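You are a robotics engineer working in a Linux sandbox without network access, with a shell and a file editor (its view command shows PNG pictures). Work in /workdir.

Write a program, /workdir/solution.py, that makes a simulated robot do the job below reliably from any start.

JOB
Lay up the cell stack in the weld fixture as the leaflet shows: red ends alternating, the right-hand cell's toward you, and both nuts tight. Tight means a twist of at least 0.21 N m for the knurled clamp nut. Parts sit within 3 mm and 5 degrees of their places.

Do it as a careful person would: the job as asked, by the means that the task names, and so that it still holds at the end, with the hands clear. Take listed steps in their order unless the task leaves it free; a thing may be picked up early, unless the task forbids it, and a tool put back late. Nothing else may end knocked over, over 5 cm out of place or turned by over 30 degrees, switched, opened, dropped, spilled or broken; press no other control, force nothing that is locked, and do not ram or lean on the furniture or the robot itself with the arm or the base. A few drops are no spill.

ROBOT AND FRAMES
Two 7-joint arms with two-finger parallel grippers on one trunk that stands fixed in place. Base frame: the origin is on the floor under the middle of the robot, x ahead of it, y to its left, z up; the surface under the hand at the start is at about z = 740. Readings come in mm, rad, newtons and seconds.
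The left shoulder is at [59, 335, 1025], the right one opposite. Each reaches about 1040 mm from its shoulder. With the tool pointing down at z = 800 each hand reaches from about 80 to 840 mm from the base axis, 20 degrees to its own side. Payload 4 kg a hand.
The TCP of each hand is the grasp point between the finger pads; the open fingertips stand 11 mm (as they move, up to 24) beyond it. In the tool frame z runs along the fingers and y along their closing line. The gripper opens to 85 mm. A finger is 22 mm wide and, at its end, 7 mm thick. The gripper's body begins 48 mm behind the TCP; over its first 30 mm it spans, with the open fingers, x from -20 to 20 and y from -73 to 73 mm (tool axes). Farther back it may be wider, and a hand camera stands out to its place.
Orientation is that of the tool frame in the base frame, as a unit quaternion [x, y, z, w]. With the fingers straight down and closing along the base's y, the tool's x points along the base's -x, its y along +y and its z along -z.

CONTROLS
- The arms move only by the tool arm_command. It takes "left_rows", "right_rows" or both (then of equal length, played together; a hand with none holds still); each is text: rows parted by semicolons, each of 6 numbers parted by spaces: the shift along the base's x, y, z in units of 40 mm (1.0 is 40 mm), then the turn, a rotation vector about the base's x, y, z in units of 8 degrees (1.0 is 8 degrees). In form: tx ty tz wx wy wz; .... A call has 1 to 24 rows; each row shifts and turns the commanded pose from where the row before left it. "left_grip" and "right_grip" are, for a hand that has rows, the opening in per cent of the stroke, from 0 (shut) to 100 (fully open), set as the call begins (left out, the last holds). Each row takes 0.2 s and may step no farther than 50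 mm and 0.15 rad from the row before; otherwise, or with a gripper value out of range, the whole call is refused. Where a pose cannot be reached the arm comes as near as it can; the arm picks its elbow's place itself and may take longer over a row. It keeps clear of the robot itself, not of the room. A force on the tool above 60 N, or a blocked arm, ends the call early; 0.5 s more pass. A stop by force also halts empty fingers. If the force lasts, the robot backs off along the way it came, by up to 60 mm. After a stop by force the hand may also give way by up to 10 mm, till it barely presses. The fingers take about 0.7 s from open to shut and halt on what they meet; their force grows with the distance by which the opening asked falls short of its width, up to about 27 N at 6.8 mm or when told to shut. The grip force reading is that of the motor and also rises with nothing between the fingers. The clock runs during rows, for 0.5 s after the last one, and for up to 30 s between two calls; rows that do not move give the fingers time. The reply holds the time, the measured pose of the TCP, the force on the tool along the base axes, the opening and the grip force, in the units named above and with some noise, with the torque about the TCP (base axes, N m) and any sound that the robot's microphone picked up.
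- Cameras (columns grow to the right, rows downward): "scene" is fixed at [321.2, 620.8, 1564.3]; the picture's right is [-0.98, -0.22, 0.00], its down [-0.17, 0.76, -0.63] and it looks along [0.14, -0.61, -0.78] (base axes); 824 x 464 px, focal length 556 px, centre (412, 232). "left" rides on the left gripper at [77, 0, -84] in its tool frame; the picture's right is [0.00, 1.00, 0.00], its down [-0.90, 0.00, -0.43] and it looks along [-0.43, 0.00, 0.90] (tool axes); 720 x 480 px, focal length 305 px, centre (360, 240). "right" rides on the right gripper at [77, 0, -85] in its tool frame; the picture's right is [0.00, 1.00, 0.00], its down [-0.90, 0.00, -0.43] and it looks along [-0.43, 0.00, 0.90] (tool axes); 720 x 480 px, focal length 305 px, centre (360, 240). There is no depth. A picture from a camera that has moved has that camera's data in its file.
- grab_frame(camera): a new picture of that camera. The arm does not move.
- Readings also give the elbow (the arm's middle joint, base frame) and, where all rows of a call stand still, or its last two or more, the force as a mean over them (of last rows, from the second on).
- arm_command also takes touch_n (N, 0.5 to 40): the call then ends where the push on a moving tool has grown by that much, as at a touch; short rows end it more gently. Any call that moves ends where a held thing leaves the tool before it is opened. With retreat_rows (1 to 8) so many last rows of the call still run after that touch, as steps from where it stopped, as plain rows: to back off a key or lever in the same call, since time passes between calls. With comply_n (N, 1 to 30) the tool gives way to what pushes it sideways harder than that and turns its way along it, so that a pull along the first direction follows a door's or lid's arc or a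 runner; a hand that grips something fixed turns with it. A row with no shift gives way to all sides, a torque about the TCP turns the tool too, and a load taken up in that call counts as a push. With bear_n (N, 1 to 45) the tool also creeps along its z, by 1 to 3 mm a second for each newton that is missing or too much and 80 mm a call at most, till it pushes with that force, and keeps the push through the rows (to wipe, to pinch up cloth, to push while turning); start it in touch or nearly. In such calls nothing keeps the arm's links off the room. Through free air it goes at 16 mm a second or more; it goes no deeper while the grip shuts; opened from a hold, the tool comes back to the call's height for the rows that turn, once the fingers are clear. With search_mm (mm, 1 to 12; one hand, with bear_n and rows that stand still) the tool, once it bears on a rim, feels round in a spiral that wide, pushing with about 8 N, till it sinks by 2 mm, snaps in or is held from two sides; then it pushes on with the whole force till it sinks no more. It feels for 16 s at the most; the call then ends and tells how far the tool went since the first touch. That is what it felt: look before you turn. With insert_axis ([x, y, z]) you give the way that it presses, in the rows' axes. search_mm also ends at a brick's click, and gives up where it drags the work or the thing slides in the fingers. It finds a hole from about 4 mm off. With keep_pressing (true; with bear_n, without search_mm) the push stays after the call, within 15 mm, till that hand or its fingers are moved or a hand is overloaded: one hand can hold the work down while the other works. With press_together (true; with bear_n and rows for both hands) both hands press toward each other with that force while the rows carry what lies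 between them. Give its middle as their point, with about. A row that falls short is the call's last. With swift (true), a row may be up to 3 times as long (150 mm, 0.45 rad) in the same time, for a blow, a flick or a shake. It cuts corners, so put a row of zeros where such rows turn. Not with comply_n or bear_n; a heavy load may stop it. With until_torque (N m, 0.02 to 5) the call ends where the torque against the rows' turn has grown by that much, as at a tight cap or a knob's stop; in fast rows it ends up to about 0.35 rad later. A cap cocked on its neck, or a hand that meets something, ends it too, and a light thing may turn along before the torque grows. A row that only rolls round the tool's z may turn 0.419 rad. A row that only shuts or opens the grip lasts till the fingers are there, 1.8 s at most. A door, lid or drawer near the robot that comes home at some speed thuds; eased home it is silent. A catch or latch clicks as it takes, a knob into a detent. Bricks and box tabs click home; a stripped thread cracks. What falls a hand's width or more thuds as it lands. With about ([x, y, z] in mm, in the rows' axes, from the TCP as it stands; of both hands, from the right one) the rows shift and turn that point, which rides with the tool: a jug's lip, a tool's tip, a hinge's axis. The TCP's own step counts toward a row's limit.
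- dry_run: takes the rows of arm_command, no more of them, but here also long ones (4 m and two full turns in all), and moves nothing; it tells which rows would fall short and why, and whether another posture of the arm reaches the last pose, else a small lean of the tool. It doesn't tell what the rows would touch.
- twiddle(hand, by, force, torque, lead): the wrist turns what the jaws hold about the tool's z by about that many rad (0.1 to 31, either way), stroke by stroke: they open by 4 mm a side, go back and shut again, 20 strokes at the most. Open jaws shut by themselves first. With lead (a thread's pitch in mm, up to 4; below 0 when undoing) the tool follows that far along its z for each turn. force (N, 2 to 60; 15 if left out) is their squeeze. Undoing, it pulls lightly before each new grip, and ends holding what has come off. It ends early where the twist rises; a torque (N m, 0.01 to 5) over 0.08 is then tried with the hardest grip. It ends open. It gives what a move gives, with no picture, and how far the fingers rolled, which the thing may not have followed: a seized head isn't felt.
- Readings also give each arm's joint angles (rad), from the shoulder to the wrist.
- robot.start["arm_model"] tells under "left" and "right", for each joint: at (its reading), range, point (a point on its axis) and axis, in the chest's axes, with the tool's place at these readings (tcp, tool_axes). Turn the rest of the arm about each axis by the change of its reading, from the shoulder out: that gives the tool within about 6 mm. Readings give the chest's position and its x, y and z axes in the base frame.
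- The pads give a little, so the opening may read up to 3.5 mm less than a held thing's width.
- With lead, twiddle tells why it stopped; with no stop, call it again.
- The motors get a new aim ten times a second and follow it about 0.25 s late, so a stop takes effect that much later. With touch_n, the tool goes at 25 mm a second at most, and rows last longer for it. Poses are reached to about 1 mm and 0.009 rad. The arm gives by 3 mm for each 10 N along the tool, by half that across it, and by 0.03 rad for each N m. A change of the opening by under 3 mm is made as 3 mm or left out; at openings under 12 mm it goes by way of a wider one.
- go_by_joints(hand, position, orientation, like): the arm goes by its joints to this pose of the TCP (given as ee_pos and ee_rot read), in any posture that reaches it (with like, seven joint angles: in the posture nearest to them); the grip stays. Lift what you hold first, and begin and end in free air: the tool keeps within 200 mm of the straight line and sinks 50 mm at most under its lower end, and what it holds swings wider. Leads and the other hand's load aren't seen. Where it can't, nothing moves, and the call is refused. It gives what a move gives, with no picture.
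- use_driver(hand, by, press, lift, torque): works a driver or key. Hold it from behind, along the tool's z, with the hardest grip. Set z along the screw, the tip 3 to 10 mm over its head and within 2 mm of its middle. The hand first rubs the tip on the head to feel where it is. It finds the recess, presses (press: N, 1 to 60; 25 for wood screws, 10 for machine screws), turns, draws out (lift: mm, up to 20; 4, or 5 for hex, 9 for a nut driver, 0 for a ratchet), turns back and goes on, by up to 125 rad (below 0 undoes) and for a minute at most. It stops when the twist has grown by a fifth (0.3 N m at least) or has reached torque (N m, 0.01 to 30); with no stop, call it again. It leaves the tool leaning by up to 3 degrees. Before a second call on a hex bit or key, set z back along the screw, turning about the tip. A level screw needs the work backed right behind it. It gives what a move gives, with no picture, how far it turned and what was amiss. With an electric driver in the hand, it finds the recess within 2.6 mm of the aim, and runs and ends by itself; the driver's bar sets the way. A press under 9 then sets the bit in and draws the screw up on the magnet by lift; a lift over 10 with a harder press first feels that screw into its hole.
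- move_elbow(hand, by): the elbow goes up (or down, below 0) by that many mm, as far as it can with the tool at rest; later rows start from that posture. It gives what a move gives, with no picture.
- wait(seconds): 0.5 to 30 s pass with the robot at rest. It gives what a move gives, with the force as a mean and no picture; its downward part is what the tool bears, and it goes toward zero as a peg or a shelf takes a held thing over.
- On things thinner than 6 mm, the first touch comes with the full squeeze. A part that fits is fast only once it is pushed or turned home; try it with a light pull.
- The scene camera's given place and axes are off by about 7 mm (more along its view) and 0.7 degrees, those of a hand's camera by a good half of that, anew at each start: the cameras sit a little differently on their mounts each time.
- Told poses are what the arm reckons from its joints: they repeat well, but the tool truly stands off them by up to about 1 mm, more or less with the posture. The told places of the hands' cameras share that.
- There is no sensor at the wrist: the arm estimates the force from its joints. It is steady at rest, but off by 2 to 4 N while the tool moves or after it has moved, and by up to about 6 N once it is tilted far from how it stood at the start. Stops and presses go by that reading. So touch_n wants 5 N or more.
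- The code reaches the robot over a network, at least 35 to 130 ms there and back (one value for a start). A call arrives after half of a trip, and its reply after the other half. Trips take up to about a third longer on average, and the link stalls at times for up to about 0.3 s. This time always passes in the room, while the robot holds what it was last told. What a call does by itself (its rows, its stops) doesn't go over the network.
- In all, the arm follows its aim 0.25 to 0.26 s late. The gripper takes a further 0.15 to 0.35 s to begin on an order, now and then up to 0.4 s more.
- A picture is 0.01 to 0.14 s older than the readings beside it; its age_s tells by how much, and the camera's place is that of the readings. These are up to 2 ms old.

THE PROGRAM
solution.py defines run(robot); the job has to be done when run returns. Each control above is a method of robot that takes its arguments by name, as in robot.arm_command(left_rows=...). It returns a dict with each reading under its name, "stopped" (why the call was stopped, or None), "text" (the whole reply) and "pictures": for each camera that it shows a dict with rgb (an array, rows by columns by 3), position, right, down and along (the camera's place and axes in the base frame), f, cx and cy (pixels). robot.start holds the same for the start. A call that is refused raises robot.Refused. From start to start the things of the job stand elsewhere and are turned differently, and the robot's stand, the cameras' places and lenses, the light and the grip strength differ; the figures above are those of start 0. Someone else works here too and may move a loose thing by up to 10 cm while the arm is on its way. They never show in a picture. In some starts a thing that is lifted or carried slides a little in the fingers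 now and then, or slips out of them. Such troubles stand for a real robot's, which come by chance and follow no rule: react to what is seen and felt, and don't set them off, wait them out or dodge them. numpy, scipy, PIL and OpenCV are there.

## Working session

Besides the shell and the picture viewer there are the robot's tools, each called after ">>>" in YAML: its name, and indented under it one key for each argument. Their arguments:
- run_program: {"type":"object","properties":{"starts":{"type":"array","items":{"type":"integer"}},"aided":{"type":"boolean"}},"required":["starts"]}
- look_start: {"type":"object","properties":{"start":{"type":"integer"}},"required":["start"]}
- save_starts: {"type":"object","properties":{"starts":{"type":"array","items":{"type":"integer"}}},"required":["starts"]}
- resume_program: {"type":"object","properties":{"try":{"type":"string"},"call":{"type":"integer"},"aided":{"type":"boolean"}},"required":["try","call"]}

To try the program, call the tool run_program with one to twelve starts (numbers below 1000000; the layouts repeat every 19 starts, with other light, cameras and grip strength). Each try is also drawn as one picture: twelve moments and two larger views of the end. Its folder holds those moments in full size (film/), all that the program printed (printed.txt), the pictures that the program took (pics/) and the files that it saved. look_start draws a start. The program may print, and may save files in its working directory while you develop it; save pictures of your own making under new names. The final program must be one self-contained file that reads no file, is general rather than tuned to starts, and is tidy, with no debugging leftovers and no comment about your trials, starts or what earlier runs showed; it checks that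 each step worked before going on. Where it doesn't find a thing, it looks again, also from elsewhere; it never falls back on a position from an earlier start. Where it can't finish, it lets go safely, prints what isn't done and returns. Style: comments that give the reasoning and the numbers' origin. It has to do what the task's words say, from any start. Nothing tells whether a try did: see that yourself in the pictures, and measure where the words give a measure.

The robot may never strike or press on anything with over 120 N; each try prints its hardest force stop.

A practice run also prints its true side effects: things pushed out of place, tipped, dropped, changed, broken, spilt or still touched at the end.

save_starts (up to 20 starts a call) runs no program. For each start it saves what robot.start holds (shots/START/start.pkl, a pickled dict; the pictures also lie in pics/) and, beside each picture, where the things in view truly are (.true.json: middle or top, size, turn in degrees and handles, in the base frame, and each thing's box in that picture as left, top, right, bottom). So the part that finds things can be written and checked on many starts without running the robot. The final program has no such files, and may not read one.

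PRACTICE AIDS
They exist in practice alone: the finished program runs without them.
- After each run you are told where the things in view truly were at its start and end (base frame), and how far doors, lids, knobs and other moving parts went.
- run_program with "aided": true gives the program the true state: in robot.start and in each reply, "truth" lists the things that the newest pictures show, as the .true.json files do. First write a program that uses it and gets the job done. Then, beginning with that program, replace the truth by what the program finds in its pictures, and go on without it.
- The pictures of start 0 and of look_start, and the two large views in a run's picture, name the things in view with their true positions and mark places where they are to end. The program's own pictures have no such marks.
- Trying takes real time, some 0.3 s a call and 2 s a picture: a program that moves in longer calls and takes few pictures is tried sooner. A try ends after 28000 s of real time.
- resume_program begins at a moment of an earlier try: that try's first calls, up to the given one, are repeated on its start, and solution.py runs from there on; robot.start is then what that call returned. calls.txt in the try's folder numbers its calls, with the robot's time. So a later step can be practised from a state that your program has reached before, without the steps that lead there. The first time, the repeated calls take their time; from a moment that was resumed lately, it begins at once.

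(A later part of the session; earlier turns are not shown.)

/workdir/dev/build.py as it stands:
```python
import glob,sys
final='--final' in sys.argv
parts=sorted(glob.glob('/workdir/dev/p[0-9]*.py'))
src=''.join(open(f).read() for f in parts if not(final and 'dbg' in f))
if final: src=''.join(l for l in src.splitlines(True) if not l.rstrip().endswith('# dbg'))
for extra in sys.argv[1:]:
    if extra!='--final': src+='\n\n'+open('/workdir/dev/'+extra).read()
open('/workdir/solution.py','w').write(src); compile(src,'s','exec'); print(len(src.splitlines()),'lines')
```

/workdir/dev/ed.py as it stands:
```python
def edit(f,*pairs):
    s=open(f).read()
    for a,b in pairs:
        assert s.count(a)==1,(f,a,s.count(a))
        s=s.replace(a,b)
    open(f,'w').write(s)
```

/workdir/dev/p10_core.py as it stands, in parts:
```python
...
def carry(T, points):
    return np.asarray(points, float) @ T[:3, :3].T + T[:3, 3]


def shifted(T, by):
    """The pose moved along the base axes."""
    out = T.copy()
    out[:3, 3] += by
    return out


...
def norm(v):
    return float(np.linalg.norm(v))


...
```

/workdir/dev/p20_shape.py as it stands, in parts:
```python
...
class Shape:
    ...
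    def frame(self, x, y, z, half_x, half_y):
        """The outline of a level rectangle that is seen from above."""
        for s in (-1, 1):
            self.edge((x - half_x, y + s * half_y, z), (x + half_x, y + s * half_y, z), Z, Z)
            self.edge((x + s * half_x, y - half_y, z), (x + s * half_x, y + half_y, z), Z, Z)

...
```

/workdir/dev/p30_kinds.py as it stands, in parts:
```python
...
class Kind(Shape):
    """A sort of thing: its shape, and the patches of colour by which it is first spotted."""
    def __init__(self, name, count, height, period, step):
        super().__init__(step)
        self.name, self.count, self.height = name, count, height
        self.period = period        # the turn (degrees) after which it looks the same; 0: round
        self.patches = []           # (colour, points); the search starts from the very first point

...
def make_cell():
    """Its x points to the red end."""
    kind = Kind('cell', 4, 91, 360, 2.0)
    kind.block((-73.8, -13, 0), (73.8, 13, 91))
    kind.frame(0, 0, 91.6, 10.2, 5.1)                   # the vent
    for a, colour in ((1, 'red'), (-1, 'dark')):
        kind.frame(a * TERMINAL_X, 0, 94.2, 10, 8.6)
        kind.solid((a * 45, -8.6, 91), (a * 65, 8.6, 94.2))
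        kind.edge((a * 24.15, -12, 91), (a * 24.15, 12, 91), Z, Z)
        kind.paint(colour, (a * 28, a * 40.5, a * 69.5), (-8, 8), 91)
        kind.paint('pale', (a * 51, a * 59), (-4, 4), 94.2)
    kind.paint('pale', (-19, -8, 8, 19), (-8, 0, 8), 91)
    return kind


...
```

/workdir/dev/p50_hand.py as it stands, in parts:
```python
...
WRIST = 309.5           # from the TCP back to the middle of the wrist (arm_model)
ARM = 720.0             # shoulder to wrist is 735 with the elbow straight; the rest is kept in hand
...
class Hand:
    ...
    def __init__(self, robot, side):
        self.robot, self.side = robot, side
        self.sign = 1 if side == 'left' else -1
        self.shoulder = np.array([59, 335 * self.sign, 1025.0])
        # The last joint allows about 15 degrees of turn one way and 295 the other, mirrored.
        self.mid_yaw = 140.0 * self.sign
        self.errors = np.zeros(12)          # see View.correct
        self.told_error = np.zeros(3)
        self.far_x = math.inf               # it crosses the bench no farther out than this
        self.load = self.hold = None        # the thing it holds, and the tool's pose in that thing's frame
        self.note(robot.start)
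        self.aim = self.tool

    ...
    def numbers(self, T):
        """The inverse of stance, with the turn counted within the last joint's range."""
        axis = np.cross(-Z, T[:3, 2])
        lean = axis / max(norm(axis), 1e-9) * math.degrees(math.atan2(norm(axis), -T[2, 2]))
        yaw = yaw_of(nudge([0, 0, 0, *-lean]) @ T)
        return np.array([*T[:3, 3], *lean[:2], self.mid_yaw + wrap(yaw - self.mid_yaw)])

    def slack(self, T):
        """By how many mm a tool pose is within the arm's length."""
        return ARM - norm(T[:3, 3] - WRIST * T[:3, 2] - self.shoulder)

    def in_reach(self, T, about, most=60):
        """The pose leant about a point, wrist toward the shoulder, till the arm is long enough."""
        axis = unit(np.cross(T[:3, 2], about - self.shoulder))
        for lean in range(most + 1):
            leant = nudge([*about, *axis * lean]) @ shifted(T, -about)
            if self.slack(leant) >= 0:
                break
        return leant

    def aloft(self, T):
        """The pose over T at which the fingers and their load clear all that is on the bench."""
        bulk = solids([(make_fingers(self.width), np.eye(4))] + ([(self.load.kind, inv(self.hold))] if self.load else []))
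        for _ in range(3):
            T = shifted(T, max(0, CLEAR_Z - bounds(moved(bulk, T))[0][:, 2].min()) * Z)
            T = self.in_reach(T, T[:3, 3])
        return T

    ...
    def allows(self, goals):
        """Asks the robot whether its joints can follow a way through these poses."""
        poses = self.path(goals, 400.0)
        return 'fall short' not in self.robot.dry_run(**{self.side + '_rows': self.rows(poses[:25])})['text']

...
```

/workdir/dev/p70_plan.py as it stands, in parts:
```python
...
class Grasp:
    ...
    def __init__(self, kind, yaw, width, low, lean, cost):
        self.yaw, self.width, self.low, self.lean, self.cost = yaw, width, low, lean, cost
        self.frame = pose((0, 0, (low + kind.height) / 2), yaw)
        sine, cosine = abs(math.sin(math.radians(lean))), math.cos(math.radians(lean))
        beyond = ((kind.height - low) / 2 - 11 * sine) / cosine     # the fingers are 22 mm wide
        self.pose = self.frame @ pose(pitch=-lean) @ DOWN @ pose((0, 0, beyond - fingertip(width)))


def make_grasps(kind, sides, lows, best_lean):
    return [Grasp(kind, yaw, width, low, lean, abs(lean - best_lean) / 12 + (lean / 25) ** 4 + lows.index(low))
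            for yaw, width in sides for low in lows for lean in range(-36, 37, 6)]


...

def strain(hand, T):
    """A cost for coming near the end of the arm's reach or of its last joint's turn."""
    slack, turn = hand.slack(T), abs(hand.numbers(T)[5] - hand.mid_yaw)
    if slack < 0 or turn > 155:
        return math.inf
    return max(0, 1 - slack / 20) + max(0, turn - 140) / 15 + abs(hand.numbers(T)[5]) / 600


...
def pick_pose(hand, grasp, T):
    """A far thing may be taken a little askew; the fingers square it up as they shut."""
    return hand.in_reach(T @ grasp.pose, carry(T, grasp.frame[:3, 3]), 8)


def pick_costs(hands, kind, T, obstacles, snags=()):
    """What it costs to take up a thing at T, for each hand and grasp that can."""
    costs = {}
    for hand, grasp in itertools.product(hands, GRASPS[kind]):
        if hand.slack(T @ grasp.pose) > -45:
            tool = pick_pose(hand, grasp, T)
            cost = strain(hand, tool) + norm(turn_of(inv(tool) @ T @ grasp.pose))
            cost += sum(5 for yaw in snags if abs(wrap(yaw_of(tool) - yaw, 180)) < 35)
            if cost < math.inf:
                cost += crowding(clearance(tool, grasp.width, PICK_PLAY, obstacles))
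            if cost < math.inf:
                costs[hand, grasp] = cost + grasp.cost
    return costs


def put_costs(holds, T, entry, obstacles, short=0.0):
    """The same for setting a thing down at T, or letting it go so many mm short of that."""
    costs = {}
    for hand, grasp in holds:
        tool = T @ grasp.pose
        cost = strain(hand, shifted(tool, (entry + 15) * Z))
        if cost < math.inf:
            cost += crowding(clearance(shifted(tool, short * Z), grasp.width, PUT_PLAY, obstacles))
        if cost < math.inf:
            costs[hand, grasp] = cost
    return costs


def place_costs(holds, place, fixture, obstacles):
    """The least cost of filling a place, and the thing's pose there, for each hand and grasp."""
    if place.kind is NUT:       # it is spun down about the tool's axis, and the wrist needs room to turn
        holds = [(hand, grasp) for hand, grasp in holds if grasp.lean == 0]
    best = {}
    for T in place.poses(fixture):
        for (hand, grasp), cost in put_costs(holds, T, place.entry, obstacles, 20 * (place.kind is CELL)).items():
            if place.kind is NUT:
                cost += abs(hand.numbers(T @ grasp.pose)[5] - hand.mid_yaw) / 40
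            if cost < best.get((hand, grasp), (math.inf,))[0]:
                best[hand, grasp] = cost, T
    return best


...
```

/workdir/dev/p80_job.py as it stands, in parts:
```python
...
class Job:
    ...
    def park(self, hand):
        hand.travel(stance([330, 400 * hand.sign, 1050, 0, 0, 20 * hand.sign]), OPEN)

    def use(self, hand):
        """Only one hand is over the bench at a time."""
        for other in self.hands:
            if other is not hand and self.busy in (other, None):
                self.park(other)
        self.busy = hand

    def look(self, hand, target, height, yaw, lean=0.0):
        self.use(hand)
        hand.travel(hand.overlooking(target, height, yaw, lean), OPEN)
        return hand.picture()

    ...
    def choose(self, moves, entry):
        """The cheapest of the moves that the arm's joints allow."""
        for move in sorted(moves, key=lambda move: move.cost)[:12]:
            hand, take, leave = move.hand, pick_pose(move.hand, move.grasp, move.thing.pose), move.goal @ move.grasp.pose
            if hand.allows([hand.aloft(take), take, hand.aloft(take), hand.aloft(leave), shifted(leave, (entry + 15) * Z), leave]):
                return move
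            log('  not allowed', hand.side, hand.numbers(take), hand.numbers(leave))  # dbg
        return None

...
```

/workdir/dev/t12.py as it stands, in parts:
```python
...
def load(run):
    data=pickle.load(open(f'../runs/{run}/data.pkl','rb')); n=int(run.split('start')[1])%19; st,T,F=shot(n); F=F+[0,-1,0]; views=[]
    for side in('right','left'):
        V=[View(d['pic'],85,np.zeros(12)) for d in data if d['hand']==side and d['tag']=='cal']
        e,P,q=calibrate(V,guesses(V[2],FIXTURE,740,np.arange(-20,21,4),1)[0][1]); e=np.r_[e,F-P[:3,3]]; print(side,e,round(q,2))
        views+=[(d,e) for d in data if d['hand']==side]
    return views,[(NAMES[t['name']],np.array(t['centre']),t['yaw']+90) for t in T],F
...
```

>>> resume_program:
  try: "010_start0"
  call: 226

```text
start 0: the program ran to its end; ended at 348 s after 8 calls; force stops 0; side effects: st cell1 is still touched; st cell1 does not stay where it was left; picture: runs/011_start0/film.png
truly, at the start (base frame, mm): prismatic cell middle [632.0, 242.0, 793.0], turned -90.0 degrees; prismatic cell middle [632.0, 184.0, 793.0], turned -90.0 degrees; prismatic cell middle [632.0, 126.0, 793.0], turned -90.0 degrees; prismatic cell middle [632.0, 68.0, 793.0], turned -90.0 degrees; pressure plate middle [642.0, -295.0, 788.0], turned -90.0 degrees; pressure plate middle [642.0, -455.0, 788.0], turned -90.0 degrees; insulating separator middle [642.0, -334.0, 786.0], turned -90.0 degrees; insulating separator middle [642.0, -376.0, 786.0], turned -90.0 degrees; insulating separator middle [642.0, -414.0, 786.0], turned -90.0 degrees; busbar carrier middle [460.0, -378.0, 753.0], turned -84.0 degrees; bridge busbar middle [610.0, 348.0, 750.0], turned 39.0 degrees; bridge busbar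 middle [417.0, 140.0, 750.0], turned -61.0 degrees; bridge busbar middle [411.0, 274.0, 750.0], turned -160.0 degrees; black pole lug middle [503.0, 74.0, 751.0], turned 20.0 degrees; red pole lug middle [395.0, 17.0, 751.0], turned -57.0 degrees; knurled clamp nut middle [446.0, -43.0, 748.0], turned -20.0 degrees
truly, at the end (base frame, mm): prismatic cell middle [632.0, 242.0, 793.0], turned -90.0 degrees; prismatic cell middle [627.0, 179.0, 842.0], turned -90.0 degrees; prismatic cell middle [598.0, -161.0, 801.0], turned 90.0 degrees; prismatic cell middle [597.0, -100.0, 801.0], turned 90.0 degrees; pressure plate middle [596.0, -179.0, 796.0], turned -90.0 degrees; pressure plate middle [596.0, -52.0, 796.0], turned -90.0 degrees; insulating separator middle [597.0, -146.0, 794.0], turned -90.0 degrees; insulating separator middle [598.0, -115.0, 794.0], turned -90.0 degrees; insulating separator middle [598.0, -84.0, 794.0], turned -90.0 degrees; bridge busbar middle [610.0, 348.0, 750.0], turned 39.0 degrees; bridge busbar middle [417.0, 140.0, 750.0], turned -61.0 degrees; bridge busbar middle [411.0, 274.0, 750.0], turned -160.0 degrees; black pole lug middle [503.0, 74.0, 751.0], turned 20.0 degrees; red pole lug middle [395.0, 17.0, 751.0], turned -57.0 degrees; knurled clamp nut middle [446.0, -43.0, 748.0], turned -20.0 degrees; knurled clamp nut middle [432.0, -166.0, 748.0], turned 30.0 degrees
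start 338.4 [624.3, 182.4, 862.0] [0.675, 1.251, -0.817, 0.482, 1.016, 1.403, 2.096] [0.7, 4.1, -10.7] None
ight_wrist_force: [0.7, 4.1, -10.7]
right_ft_torque: [0.32, -0.22, 0.11]
right_width: 26.3
right_finger_force: 27.0
right_joint angles: [0.675, 1.251, -0.817, 0.482, 1.016, 1.403, 2.096]
right_elbow: [375.1, -87.0, 1161.0]
right joints allow a turn about the tool's z of: [5.236, -0.873]
chest position: [0.3, 0.1, 1024.8]
chest axes: [[1.0, 0.0, -0.0002], [0.0, 1.0, -0.0001], [0.0002, 0.0001, 1.0]]
wait 339.9 [624.2, 182.1, 862.8] [0.675, 1.251, -0.817, 0.476, 1.014, 1.407, 2.105] [0.4, 3.8, -10.5] None
wait 341.5 [624.2, 182.1, 862.8] [0.675, 1.251, -0.817, 0.476, 1.014, 1.407, 2.105] [0.4, 3.8, -10.5] None
wait 343.0 [624.2, 182.1, 862.9] [0.675, 1.251, -0.817, 0.476, 1.014, 1.407, 2.105] [0.3, 3.8, -10.5] None
up 344.1 [623.1, 180.8, 869.8] [0.693, 1.255, -0.812, 0.433, 1.012, 1.443, 2.126] [0.3, 1.0, -9.2] None
up 345.0 [623.5, 180.2, 877.9] [0.705, 1.255, -0.81, 0.393, 1.007, 1.47, 2.15] [-0.7, 1.3, -9.4] None
up 346.5 [623.1, 179.4, 884.8] [0.716, 1.255, -0.798, 0.358, 0.993, 1.494, 2.173] [-1.2, 0.8, -7.8] stopped in row 2 (right hand): the arm was blocked; the commanded pose is now the measured one
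up 348.3 [622.7, 180.2, 896.6] [0.745, 1.265, -0.792, 0.267, 0.988, 1.546, 2.22] [-0.3, 0.2, -8.8] None
]
right_ee_pos: [622.7, 180.2, 896.6]
right_ee_rot: [-0.002, 0.991, -0.016, 0.135]
right_wrist_force: [-0.3, 0.2, -8.8]
right_ft_torque: [0.04, -0.01, -0.03]
right_width: 26.3
right_finger_force: 27.3
right_joint angles: [0.745, 1.265, -0.792, 0.267, 0.988, 1.546, 2.22]
right_elbow: [359.1, -64.1, 1155.1]
right joints allow a turn about the tool's z of: [5.236, -0.873]
chest position: [0.2, 0.1, 1024.8]
chest axes: [[1.0, 0.0, -0.0002], [0.0, 1.0, -0.0001], [0.0002, 0.0001, 1.0]]
stops so far: 1
every row is in reach
```

```bash
cd /workdir/dev; python3 - <<'EOF'
from ed import edit
edit('p50_hand.py',
('''    def slack(self, T):
        """By how many mm a tool pose is within the arm's length."""
        return ARM - norm(T[:3, 3] - WRIST * T[:3, 2] - self.shoulder)

    def in_reach(self, T, about, most=60):
''','''    def slack(self, T, mass=0.0):
        """By how many mm a tool pose is within the arm's length and, with a load of so many kg,
        within its strength: the shoulder stalls at a moment of about 3500 kg mm, toward which the
        arm's own 4.2 kg count at the wrist (three quarters) and at the TCP."""
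        tool = T[:3, 3] - self.shoulder
        wrist = tool - WRIST * T[:3, 2]
        moment = 3.13 * norm(wrist[:2]) + (1.04 + mass) * norm(tool[:2])
        return min(ARM - norm(wrist), (3400 - moment) / 4.2)

    def turn_left(self, T):
        """About how many degrees the last joint is from the nearer end of its range."""
        wrist = T[:3, 3] - WRIST * T[:3, 2] - self.shoulder
        turn = self.sign * (self.numbers(T)[5] - math.degrees(math.atan2(wrist[1], wrist[0])))
        return min(turn, 335 - turn)

    def in_reach(self, T, about, mass=0.0, most=60):
'''),
("            if self.slack(leant) >= 0:","            if self.slack(leant, mass) >= 0:"),
("            T = self.in_reach(T, T[:3, 3])\n","            T = self.in_reach(T, T[:3, 3], self.load.kind.mass if self.load else 0)\n"),
("        # The last joint allows about 15 degrees of turn one way and 295 the other, mirrored.\n","        # The last joint's range lies nearly all on one side of the start's turn, mirrored.\n"),
)
edit('p30_kinds.py',
("        self.patches = []  ","        self.mass = 0.0             # kg, where it matters\n        self.patches = []  "),
("    kind = Kind('cell', 4, 91, 360, 2.0)\n","    kind = Kind('cell', 4, 91, 360, 2.0)\n    kind.mass = 0.72\n"),
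)
edit('p70_plan.py',
('''def strain(hand, T):
    """A cost for coming near the end of the arm's reach or of its last joint's turn."""
    slack, turn = hand.slack(T), abs(hand.numbers(T)[5] - hand.mid_yaw)
    if slack < 0 or turn > 155:
        return math.inf
    return max(0, 1 - slack / 20) + max(0, turn - 140) / 15 + abs(hand.numbers(T)[5]) / 600
''','''def strain(hand, T, kind):
    """A cost for coming near the end of the arm's reach or of its last joint's range."""
    slack = hand.slack(T, kind.mass)
    turn = hand.turn_left(T) if slack >= 0 else -90
    if turn < -10:
        return math.inf
    return max(0, 2 - slack / 20) + max(0, 2 - turn / 8) + abs(hand.numbers(T)[5]) / 600
'''),
("carry(T, grasp.frame[:3, 3]), 8)","carry(T, grasp.frame[:3, 3]), grasp.kind.mass, 8)"),
("        self.yaw, self.width, self.low, self.lean, self.cost = yaw, width, low, lean, cost\n","        self.kind, self.yaw, self.width, self.low, self.lean, self.cost = kind, yaw, width, low, lean, cost\n"),
("if hand.slack(T @ grasp.pose) > -45:","if hand.slack(T @ grasp.pose, kind.mass) > -45:"),
("strain(hand, tool) +","strain(hand, tool, kind) +"),
("strain(hand, shifted(tool, (entry + 15) * Z))","strain(hand, shifted(tool, (entry + 15) * Z), grasp.kind)"),
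("range(-36, 37, 6)","range(-48, 49, 6)"),
("cost += abs(hand.numbers(T @ grasp.pose)[5] - hand.mid_yaw) / 40","cost += (170 - hand.turn_left(T @ grasp.pose)) / 40"),
)
edit('p80_job.py',
("1050, 0, 0, 20 * hand.sign]","1050, 0, 0, 50 * hand.sign]"),
("            if hand.allows([","            self.use(hand)\n            if hand.allows(["),
)
EOF
python3 t20.py; python3 build.py
```

```text
start 0 [ 597. -114.  740.]
    left plate direct_moves right 4.1 180 18 72 (45.00 -181.00 6.00 | 0.00 0.00 0.00) (0.00 63.40 14.00 | 0.00 0.00 180.00)
    right plate direct_moves right 4.1 180 12 72 (45.00 -341.00 6.00 | 0.00 0.00 0.00) (0.00 -63.40 14.00 | 0.00 0.00 180.00)
  t 5
start 1 [497. -64. 740.]
  t 7
start 2 [647. -64. 740.]
    right plate direct_moves right 5.9 180 12 72 (45.00 -341.00 6.00 | 0.00 0.00 0.00) (0.00 -63.40 14.00 | 0.00 0.00 180.00)
    cell 1 from the right direct_moves left 9.2 180 18 77 (35.00 298.00 6.00 | 0.00 0.00 0.00) (0.00 -45.50 14.00 | 0.00 0.00 180.00)
    cell 4 from the right staging_moves left 3.9 0 0 77 (20.00 138.00 0.00 | 0.00 0.00 0.00) (-200.00 -20.00 0.00 | 0.00 0.00 90.00)
    left nut staging_moves left 2.2 60 6 4 (-132.00 28.00 0.00 | 0.00 0.00 -50.00) (-200.00 -20.00 0.00 | 0.00 0.00 0.00)
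    near bridge NONE ['(139.00 -32.00 0.00 | 0.00 0.00 -125.00)']
  t 14
start 3 [ 597. -114.  740.]
    left plate direct_moves right 4.1 180 18 72 (45.00 -181.00 6.00 | 0.00 0.00 0.00) (0.00 63.40 14.00 | 0.00 0.00 180.00)
    right plate direct_moves right 4.1 180 12 72 (45.00 -341.00 6.00 | 0.00 0.00 0.00) (0.00 -63.40 14.00 | 0.00 0.00 180.00)
    red lug direct_moves right 5.8 270 -6 7.5 (110.00 124.00 0.00 | 0.00 0.00 -80.00) (-55.00 -45.50 108.20 | 0.00 0.00 0.00)
  t 5
start 4 [ 647. -114.  740.]
    left plate direct_moves right 4.5 0 18 72 (45.00 -181.00 6.00 | 0.00 0.00 0.00) (0.00 63.40 14.00 | 0.00 0.00 0.00)
    right plate direct_moves right 6.4 180 -12 72 (45.00 -341.00 6.00 | 0.00 0.00 0.00) (0.00 -63.40 14.00 | 0.00 0.00 0.00)
    cell 1 from the right direct_moves right 7.2 0 12 77 (35.00 182.00 6.00 | 0.00 0.00 0.00) (0.00 -45.50 14.00 | 0.00 0.00 180.00)
  t 5
start 5 [ 547. -164.  740.]
  t 6
start 6 [ 597. -114.  740.]
    left plate direct_moves right 4.1 180 18 72 (45.00 -181.00 6.00 | 0.00 0.00 0.00) (0.00 63.40 14.00 | 0.00 0.00 180.00)
    right plate direct_moves right 4.1 180 12 72 (45.00 -341.00 6.00 | 0.00 0.00 0.00) (0.00 -63.40 14.00 | 0.00 0.00 180.00)
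  t 5
start 7 [647. -64. 740.]
    right plate direct_moves right 5.9 180 12 72 (45.00 -341.00 6.00 | 0.00 0.00 0.00) (0.00 -63.40 14.00 | 0.00 0.00 180.00)
    cell 1 from the right direct_moves left 10.5 180 18 77 (35.00 240.00 6.00 | 0.00 0.00 0.00) (0.00 -45.50 14.00 | 0.00 0.00 180.00)
    cell 4 from the right direct_moves left 10.8 0 12 77 (133.00 409.00 0.00 | 0.00 0.00 93.00) (0.00 45.49 14.00 | 0.00 0.00 0.00)
    left nut staging_moves left 2.3 90 12 4 (-126.00 60.00 0.00 | 0.00 0.00 -103.00) (-200.00 -20.00 0.00 | 0.00 0.00 0.00)
  t 8
start 8 [647. -64. 740.]
    right plate direct_moves right 5.9 180 12 72 (45.00 -341.00 6.00 | 0.00 0.00 0.00) (0.00 -63.40 14.00 | 0.00 0.00 180.00)
    cell 1 from the right direct_moves left 9.5 180 36 77 (230.00 317.00 0.00 | 0.00 0.00 178.00) (0.00 -45.50 14.00 | 0.00 0.00 180.00)
    near bridge direct_moves left 15.1 270 0 7.5 (121.00 121.00 0.00 | 0.00 0.00 -20.00) (-55.00 0.00 108.20 | 0.00 0.00 180.00)
  t 4
start 9 [597. -14. 740.]
    right plate direct_moves right 4.0 180 18 72 (45.00 -341.00 6.00 | 0.00 0.00 0.00) (0.00 -63.40 14.00 | 0.00 0.00 180.00)
    left nut staging_moves right 2.7 210 12 4 (-114.00 -44.00 0.00 | 0.00 0.00 150.00) (-220.00 -60.00 0.00 | 0.00 0.00 0.00)
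  t 12
start 10 [547. -64. 740.]
  t 6
start 11 [647. -14. 740.]
    right plate direct_moves right 5.3 0 18 72 (45.00 -341.00 6.00 | 0.00 0.00 0.00) (0.00 -63.40 14.00 | 0.00 0.00 0.00)
  t 4
start 12 [547. -14. 740.]
  t 4
start 13 [597. -64. 740.]
    right plate direct_moves right 4.1 180 12 72 (45.00 -341.00 6.00 | 0.00 0.00 0.00) (0.00 -63.40 14.00 | 0.00 0.00 180.00)
    cell 4 from the right direct_moves left 5.4 180 -24 77 (205.00 315.00 0.00 | 0.00 0.00 -29.00) (0.00 45.49 14.00 | 0.00 0.00 0.00)
    black lug direct_moves left 7.9 330 -18 7.5 (138.00 86.00 0.00 | 0.00 0.00 108.00) (-55.00 45.49 108.20 | 0.00 0.00 180.00)
  t 3
start 14 [547. -64. 740.]
  t 5
start 15 [447.  36. 740.]
    left nut staging_moves right 1.5 300 12 4 (-121.00 10.00 0.00 | 0.00 0.00 68.00) (-200.00 0.00 0.00 | 0.00 0.00 0.00)
  t 13
start 16 [547. -64. 740.]
  t 5
start 17 [ 447. -164.  740.]
  t 6
start 18 [497. -64. 740.]
  t 7
1402 lines
```

>>> run_program:
  starts: [0]

```text
start 0: the program ran to its end; ended at 126 s after 59 calls; force stops 0; side effects: st sheet1 is still touched; picture: runs/012_start0/film.png
truly, at the start (base frame, mm): prismatic cell middle [632.0, 242.0, 793.0], turned -90.0 degrees; prismatic cell middle [632.0, 184.0, 793.0], turned -90.0 degrees; prismatic cell middle [632.0, 126.0, 793.0], turned -90.0 degrees; prismatic cell middle [632.0, 68.0, 793.0], turned -90.0 degrees; pressure plate middle [642.0, -295.0, 788.0], turned -90.0 degrees; pressure plate middle [642.0, -455.0, 788.0], turned -90.0 degrees; insulating separator middle [642.0, -334.0, 786.0], turned -90.0 degrees; insulating separator middle [642.0, -376.0, 786.0], turned -90.0 degrees; insulating separator middle [642.0, -414.0, 786.0], turned -90.0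 degrees; busbar carrier middle [460.0, -378.0, 753.0], turned -84.0 degrees; bridge busbar middle [610.0, 348.0, 750.0], turned 39.0 degrees; bridge busbar middle [417.0, 140.0, 750.0], turned -61.0 degrees; bridge busbar middle [411.0, 274.0, 750.0], turned -160.0 degrees; black pole lug middle [503.0, 74.0, 751.0], turned 20.0 degrees; red pole lug middle [395.0, 17.0, 751.0], turned -57.0 degrees; knurled clamp nut middle [446.0, -43.0, 748.0], turned -20.0 degrees
truly, at the end (base frame, mm): prismatic cell middle [632.0, 242.0, 793.0], turned -90.0 degrees; prismatic cell middle [632.0, 184.0, 793.0], turned -90.0 degrees; prismatic cell middle [632.0, 126.0, 793.0], turned -90.0 degrees; prismatic cell middle [632.0, 68.0, 793.0], turned -90.0 degrees; pressure plate middle [642.0, -295.0, 788.0], turned -90.0 degrees; pressure plate middle [642.0, -455.0, 788.0], turned -90.0 degrees; insulating separator middle [642.0, -334.0, 786.0], turned -90.0 degrees; insulating separator middle [607.0, -115.0, 823.0], turned 90.0 degrees; insulating separator middle [642.0, -414.0, 786.0], turned -90.0 degrees; busbar carrier middle [460.0, -378.0, 753.0], turned -84.0 degrees; bridge busbar middle [610.0, 348.0, 750.0], turned 39.0 degrees; bridge busbar middle [417.0, 140.0, 750.0], turned -61.0 degrees; bridge busbar middle [411.0, 274.0, 750.0], turned -160.0 degrees; black pole lug middle [503.0, 74.0, 751.0], turned 20.0 degrees; red pole lug middle [395.0, 17.0, 751.0], turned -57.0 degrees; knurled clamp nut middle [446.0, -43.0, 748.0], turned -20.0 degrees
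1  0.    0.    0.99] 0.6812568341310293 (596.39 -114.95 739.01 | -0.11 -0.07 0.17)
[25 44s] calibrated left [-1.42 -0.35 -1.67  0.48  0.25  0.2   0.6  -0.08 -0.91 -0.47  0.58 -2.52] 0.7001398399984626 (596.86 -115.52 742.52 | -0.11 -0.07 -0.01)
[36 61s]   new cell (631.08 126.20 744.80 | 0.06 0.08 -0.12)
[36 61s]   new cell (631.57 184.36 745.04 | 0.02 -0.19 -0.07)
[36 61s]   new cell (631.46 242.39 744.94 | 0.10 -0.08 0.06)
[36 61s]   new cell (631.41 68.68 744.99 | 0.40 -0.15 0.06)
[36 61s]   new busbar carrier (459.36 -378.61 739.65 | -0.34 0.07 5.97)
[36 61s]   new separator (641.88 -376.37 744.88 | 0.80 -0.12 0.10)
[36 61s]   new separator (641.78 -334.87 745.14 | -1.66 -0.17 0.21)
[36 61s]   new separator (641.19 -415.44 744.63 | -2.03 -0.10 0.00)
[36 61s]   new pressure plate (641.75 -455.26 744.20 | -0.18 -0.27 0.20)
[36 61s]   new pressure plate (642.04 -295.65 745.04 | -0.52 -0.20 0.22)
[36 61s]   new bridge busbar (410.65 273.96 738.79 | -0.03 0.04 109.77)
[36 61s]   new bridge busbar (609.46 348.36 738.81 | -0.12 0.01 128.79)
[36 61s]   new bridge busbar (416.37 140.01 738.90 | -0.05 -0.03 28.45)
[36 61s]   new clamp nut (445.38 -43.47 739.22 | 0.01 0.07 0.00)
[36 61s]   new clamp nut (431.12 -166.23 739.23 | 0.00 0.05 0.00)
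[36 61s]   new red pole lug (393.64 17.53 739.54 | 0.02 0.05 -147.14)
[36 61s]   new black pole lug (502.46 73.67 739.21 | -0.14 -0.05 110.22)
[38 95s] middle separator direct_moves right cost 0.9 grasp 180 12 58 (641.88 -376.37 744.88 | 0.80 -0.12 0.10) -> (596.39 -114.95 754.00 | 0.00 0.00 -179.83)
[40 100s]   inspect True (-0.01 1.27 0.35 | 0.61 0.06 0.02)
[43 103s]   hover 0.77 1.0 (-0.43 0.17 -0.28 | 0.18 0.25 0.04) (641.43 -374.93 744.97 | 1.59 0.19 0.17)
[46 108s]   gripped 3.0 22.5 [0.1 0.1 1. ] (0.16 -0.58 0.45 | 0.39 0.02 0.06)
[47 109s]   lifted 3.0 [-0.5  0.2 -2.7]
[52 120s]   in hand 0.59 (-0.25 0.03 0.03 | -0.02 2.35 -0.05) w 3.0
[52 120s]   anchor 0.64 (-0.25 0.14 -0.00 | 0.09 -0.01 -0.02)
[54 121s]   in hand 0.54 (-0.68 0.01 -0.14 | -0.01 1.31 -0.05) w 3.0
[54 121s]   anchor 0.63 (0.29 -0.00 -0.07 | 0.08 -0.03 -0.02)
[54 121s]   miss (2.24 0.29 54.56 | 0.09 -1.26 0.01)
[56 122s]   in hand 0.52 (-0.65 -0.01 -0.15 | -0.02 1.14 -0.03) w 3.0
[56 122s]   anchor 0.63 (0.23 -0.03 0.19 | 0.07 -0.01 -0.00)
[56 122s]   miss (2.10 0.43 52.01 | 0.10 -1.16 -0.07)
[58 126s]   fed True short 0 (-0.52 -0.14 26.47 | -0.00 0.36 -0.07) [-1.6 -0.5 -2.2]
Not done: the middle separator did not go in
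[59 126s] real time 92 cpu 45
```

```bash
cd /workdir/dev; ls; wc -l p*.py
```

```text
base.py
build.py
dimfit.py
dims.py
e1.py
e2.py
e3.py
e4.py
ed.py
lib.py
mont.py
old_p20.txt
p10_core.py
p20_shape.py
p30_kinds.py
p40_view.py
p50_hand.py
p60_bench.py
p70_plan.py
p80_job.py
p90_dbg.py
replay.py
t1.py
t10.py
t11.py
t12.py
t13.py
t14.py
t15.py
t2.py
t20.py
t21.py
t22.py
t23.py
t3.py
t4.py
t5.py
t6.py
t7.py
t8.py
t9.py
tape.py
v0.py
v1.py
   70 p10_core.py
  196 p20_shape.py
  207 p30_kinds.py
  140 p40_view.py
  169 p50_hand.py
  160 p60_bench.py
  186 p70_plan.py
  244 p80_job.py
   30 p90_dbg.py
 1402 total
```

```bash
cd /workdir/dev; cat p10_core.py p20_shape.py
```

```text
import copy
import itertools
import math

import cv2
import numpy as np
from scipy.spatial.transform import Rotation

X, Y, Z = np.eye(3)


# ---------------------------------------------------------------- poses (4 x 4, mm)

def pose(at=(0, 0, 0), yaw=0.0, pitch=0.0, roll=0.0):
    """A pose from a place and angles in degrees about z, then the new y, then the new x."""
    T = np.eye(4)
    T[:3, :3] = Rotation.from_euler('ZYX', [yaw, pitch, roll], degrees=True).as_matrix()
    T[:3, 3] = at
    return T


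def nudge(six):
    """A small pose from a shift (mm) and a rotation vector (degrees)."""
    T = np.eye(4)
    T[:3, :3] = cv2.Rodrigues(np.radians(np.array(six[3:6], float)))[0]
    T[:3, 3] = six[:3]
    return T


def inv(T):
    out = np.eye(4)
    out[:3, :3] = T[:3, :3].T
    out[:3, 3] = -T[:3, :3].T @ T[:3, 3]
    return out


def carry(T, points):
    return np.asarray(points, float) @ T[:3, :3].T + T[:3, 3]


def shifted(T, by):
    """The pose moved along the base axes."""
    out = T.copy()
    out[:3, 3] += by
    return out


def turn_of(T):
    """The rotation vector of a pose, in degrees."""
    return Rotation.from_matrix(T[:3, :3]).as_rotvec(degrees=True)


def yaw_of(T):
    return math.degrees(math.atan2(-T[0, 1], T[1, 1]))


def tilt_of(T):
    return math.degrees(math.acos(np.clip(T[2, 2], -1, 1)))


def wrap(angle, period=360.0):
    return (angle + period / 2) % period - period / 2


def norm(v):
    return float(np.linalg.norm(v))


def unit(v):
    return np.asarray(v, float) / norm(v)


# ---------------------------------------------------------------- shapes and edge fitting

class Shape:
    """The edges of a thing that show in pictures, and the solids that hide things behind it."""

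    def __init__(self, step=3.0):
        self.step = step
        self.bevel = 0.2                    # how far (mm) an edge may seem to be off, as it is rounded
        self.rows = np.zeros((0, 4, 3))     # point, tangent, normals of the two faces
        self.lines = np.zeros(0, int)       # the number of the edge that each row is on
        self.boxes = []                     # (low corner, high corner)
        self.rods = []                      # upright: (x, y, radius, z0, z1, outline shows)

    def _add(self, points, tangents, face_a, face_b):
        parts = np.broadcast_arrays(points, tangents, face_a, face_b)
        self.lines = np.r_[self.lines, np.full(len(points), len(self.rows))]
        self.rows = np.concatenate([self.rows, np.stack(parts, 1)])

    def edge(self, a, b, face_a, face_b):
        a, b = np.array(a, float), np.array(b, float)
        count = max(3, round(norm(b - a) / self.step))
        along = (np.arange(count)[:, None] + 1) / (count + 1)
        self._add(a + along * (b - a), unit(b - a), face_a, face_b)

    def frame(self, x, y, z, half_x, half_y):
        """The outline of a level rectangle that is seen from above."""
        for s in (-1, 1):
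            self.edge((x - half_x, y + s * half_y, z), (x + half_x, y + s * half_y, z), Z, Z)
            self.edge((x + s * half_x, y - half_y, z), (x + s * half_x, y + half_y, z), Z, Z)

    def ring(self, x, y, z, radius):
        a = np.linspace(0, 2 * np.pi, max(12, round(6.3 * radius / self.step)), endpoint=False)
        out = np.stack([np.cos(a), np.sin(a), 0 * a], 1)
        for arc in np.array_split(out, 4):
            self._add(np.array([x, y, z]) + radius * arc, np.cross(Z, arc), Z, Z)

    def solid(self, low, high):
        self.boxes.append((np.minimum(low, high).astype(float), np.maximum(low, high).astype(float)))

    def block(self, low, high):
        """A solid box with its twelve edges."""
        self.solid(low, high)
        ends, axes = np.array(self.boxes[-1]), np.eye(3)
        for i, j, k in ((0, 1, 2), (1, 2, 0), (2, 0, 1)):
            for sj, sk in itertools.product((0, 1), repeat=2):
                a, b = ends.copy()
                a[j] = b[j] = ends[sj, j]
                a[k] = b[k] = ends[sk, k]
                self.edge(a, b, axes[j] * (2 * sj - 1), axes[k] * (2 * sk - 1))

    def rod(self, x, y, radius, z0, z1, outline=True):
        self.rods.append((x, y, radius, z0, z1, outline))

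    def facing(self, eye):
        """Points, tangents and numbers of the edges that face an eye, all in the shape's frame."""
        points, tangents, face_a, face_b = self.rows.transpose(1, 0, 2)
        to_eye = eye - points
        keep = ((to_eye * face_a).sum(1) > 0) | ((to_eye * face_b).sum(1) > 0)
        points, tangents, lines = [points[keep]], [tangents[keep]], [self.lines[keep]]
        for x, y, radius, z0, z1, outline in self.rods:
            far = math.hypot(eye[0] - x, eye[1] - y)
            if outline and far > 2 * radius:
                z = np.arange(z0 + 2, z1 - 1, self.step)
                for side in (-1, 1):
                    a = math.atan2(eye[1] - y, eye[0] - x) + side * math.acos(radius / far)
                    points.append(np.c_[x + radius * math.cos(a) + 0 * z, y + radius * math.sin(a) + 0 * z, z])
                    tangents.append(np.tile(Z, (len(z), 1)))
                    lines.append(np.full(len(z), len(self.rows) + len(lines)))
        return np.concatenate(points), np.concatenate(tangents), np.concatenate(lines)

    def hides(self, eye, points, grow):
        """Which points lie behind the solids (grown by so many mm), seen from the eye."""
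        ray = points - eye
        ray = np.where(np.abs(ray) < 1e-9, 1e-9, ray)
        end = 1 - (1.0 + 2 * max(grow, 0)) / np.linalg.norm(ray, axis=1)
        hidden = np.zeros(len(points), bool)
        for low, high in self.boxes:
            a, b = (low - grow - eye) / ray, (high + grow - eye) / ray
            hidden |= np.maximum(np.minimum(a, b).max(1), 0) < np.minimum(np.maximum(a, b).min(1), end)
        for x, y, radius, z0, z1, _ in self.rods:
            off, flat = eye[:2] - (x, y), (ray[:, :2] ** 2).sum(1)
            mid = -(ray[:, :2] @ off) / flat
            half = np.sqrt(np.maximum(mid ** 2 - (off @ off - (radius + grow) ** 2) / flat, 0))
            a, b = (z0 - grow - eye[2]) / ray[:, 2], (z1 + grow - eye[2]) / ray[:, 2]
            hidden |= (np.maximum(np.maximum(mid - half, np.minimum(a, b)), 0)
                       < np.minimum(np.minimum(mid + half, np.maximum(a, b)), end))
        return hidden


def solids(placed):
    """The solids of some (shape, pose) pairs as boxes: middles, axes (as rows), half sizes."""
    boxes = [(T, np.array(low), np.array(high)) for shape, T in placed for low, high in shape.boxes
             + [((x - r, y - r, z0), (x + r, y + r, z1)) for x, y, r, z0, z1, _ in shape.rods]]
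    return (np.array([carry(T, (low + high) / 2) for T, low, high in boxes]),
            np.array([T[:3, :3].T for T, _, _ in boxes]),
            np.array([(high - low) / 2 for _, low, high in boxes]))


def moved(boxes, T):
    return carry(T, boxes[0]), boxes[1] @ T[:3, :3].T, boxes[2]


def bounds(boxes):
    """The low and high corners of the upright box round each of the boxes."""
    half = (np.abs(boxes[1]) * boxes[2][..., None]).sum(1)
    return boxes[0] - half, boxes[0] + half


def gap(a, b, enough=40.0):
    """The least distance between two sets of boxes (below 0: they overlap), by the 15 axes
    along which a pair of boxes can be apart. It may come out short, never long."""
    (low_a, high_a), (low_b, high_b) = bounds(a), bounds(b)
    i, j = np.nonzero(np.maximum(low_a[:, None] - high_b, low_b - high_a[:, None]).max(2) < enough)
    across = np.cross(a[1][i, :, None], b[1][j, None]).reshape(-1, 9, 3)
    axes = np.concatenate([a[1][i], b[1][j], across / (np.linalg.norm(across, axis=2, keepdims=True) + 1e-9)], 1)
    apart = np.abs(axes @ (b[0][j] - a[0][i])[..., None])[..., 0]
    for boxes, k in ((a, i), (b, j)):
        apart -= (np.abs(axes @ boxes[1][k].transpose(0, 2, 1)) * boxes[2][k, None]).sum(2)
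    return apart.max(1).min(initial=enough)


class Edges:
    """The edges in one picture that may belong to a shape: the three strongest steps of
    colour on a short line across each of its visible edge points."""

    def __init__(self, view, shape, T, reach, others=()):
        eye = view.camera[:3, 3]
        local_eye = carry(inv(T), eye)
        points, tangents, lines = shape.facing(local_eye)
        world = carry(T, points)
        keep = view.shows(world, 3) & ~shape.hides(local_eye, points, -0.3)
        for other, where in others:
            back = inv(where)
            keep[keep] = ~other.hides(carry(back, eye), carry(back, world[keep]), 0.8)
        world, self.points = world[keep], points[keep]
        # The points of one edge share an error: 0.3 px of blur, and that of its bevel.
        shared = 0.3 ** 2 + (shape.bevel * view.f / np.linalg.norm(world - eye, axis=1)) ** 2
        self.weights = 1 / (0.7 ** 2 + shared * np.bincount(lines[keep])[lines[keep]])
        start = view.project(world)
        along = view.project(world + 0.5 * tangents[keep] @ T[:3, :3].T) - start
        along /= np.maximum(np.linalg.norm(along, axis=1, keepdims=True), 1e-9)
        self.normals = along[:, ::-1] * (1, -1)
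        self.found = self.strength = np.zeros((0, 3))
        if not len(start):
            return
        # Half-pixel steps across the edge, averaged over 3 px along it against the grain.
        across = np.arange(-reach - 1.5, reach + 1.6, 0.5)
        line = start[:, None] + across[:, None] * self.normals[:, None]
        profile = sum(view.sample(line + s * along[:, None]) for s in (-1.2, 0, 1.2)) / 3
        slope = np.linalg.norm(profile[:, 2:] - profile[:, :-2], axis=2)
        left, mid, right = slope[:, :-2], slope[:, 1:-1], slope[:, 2:]
        peaks = np.where((mid >= left) & (mid > right), mid, 0)
        place = across[2:-2] + 0.25 * (left - right) / np.minimum(left - 2 * mid + right, -1e-6)
        best = np.argsort(-peaks, axis=1)[:, :3]
        peaks = np.take_along_axis(peaks, best, 1)
        # A sharpened picture rings beside each edge, so weak steps next to strong ones count little.
        self.strength = peaks ** 2 / (peaks ** 2 + 8 ** 2 + (0.4 * peaks[:, :1]) ** 2)
        self.found = np.take_along_axis(place, best, 1) + (start * self.normals).sum(1)[:, None]

    def across(self, view, T):
        return (view.project(carry(T, self.points)) * self.normals).sum(1)


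def fit(scene, spread, reaches, start=None):
    """Finds the numbers x for which scene(x), a list of (view, shape, pose, what may hide it),
    lies on the pictures' edges. spread tells how far each number may be from 0, and reaches how
    many pixels are searched in each round. Gives x and, for each entry, how well each of its
    visible edge points is met (0 to 1)."""
    spread = np.array(spread, float)
    x = np.zeros(len(spread)) if start is None else np.array(start, float)
    for reach in reaches:
        edges = [Edges(view, shape, T, reach, others) for view, shape, T, others in scene(x)]

        def across(numbers):
            return np.concatenate([e.across(view, T) for e, (view, _, T, _) in zip(edges, scene(numbers))])

        found = np.concatenate([e.found for e in edges])
        strength = np.concatenate([e.strength for e in edges])
        weights = np.concatenate([e.weights for e in edges])
        base = across(x)
        slopes = np.stack([(across(x + d) - base) / 0.01 for d in 0.01 * np.eye(len(x))], 1)
        step = np.zeros(len(x))
        # Each point is drawn to the steps near it; "near" narrows as the fit closes in.
        for width in np.geomspace(0.6 * reach, max(0.6, 0.2 * reach), 8):
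            miss = found - (base + slopes @ step)[:, None]
            like = strength * np.exp(-0.5 * (miss / width) ** 2)
            share = like / (like.sum(1, keepdims=True) + 0.15)
            weight, pull = share.sum(1) * weights, (share * miss).sum(1) * weights
            step += np.linalg.solve(slopes.T @ (slopes * weight[:, None]) + np.diag(spread ** -2),
                                    slopes.T @ pull - (x + step) / spread ** 2)
        x = x + step
    miss = found - across(x)[:, None]
    met = (strength * np.exp(-0.5 * (miss / 0.8) ** 2)).max(1, initial=0)
    return x, np.split(met, np.cumsum([len(e.points) for e in edges])[:-1])
```

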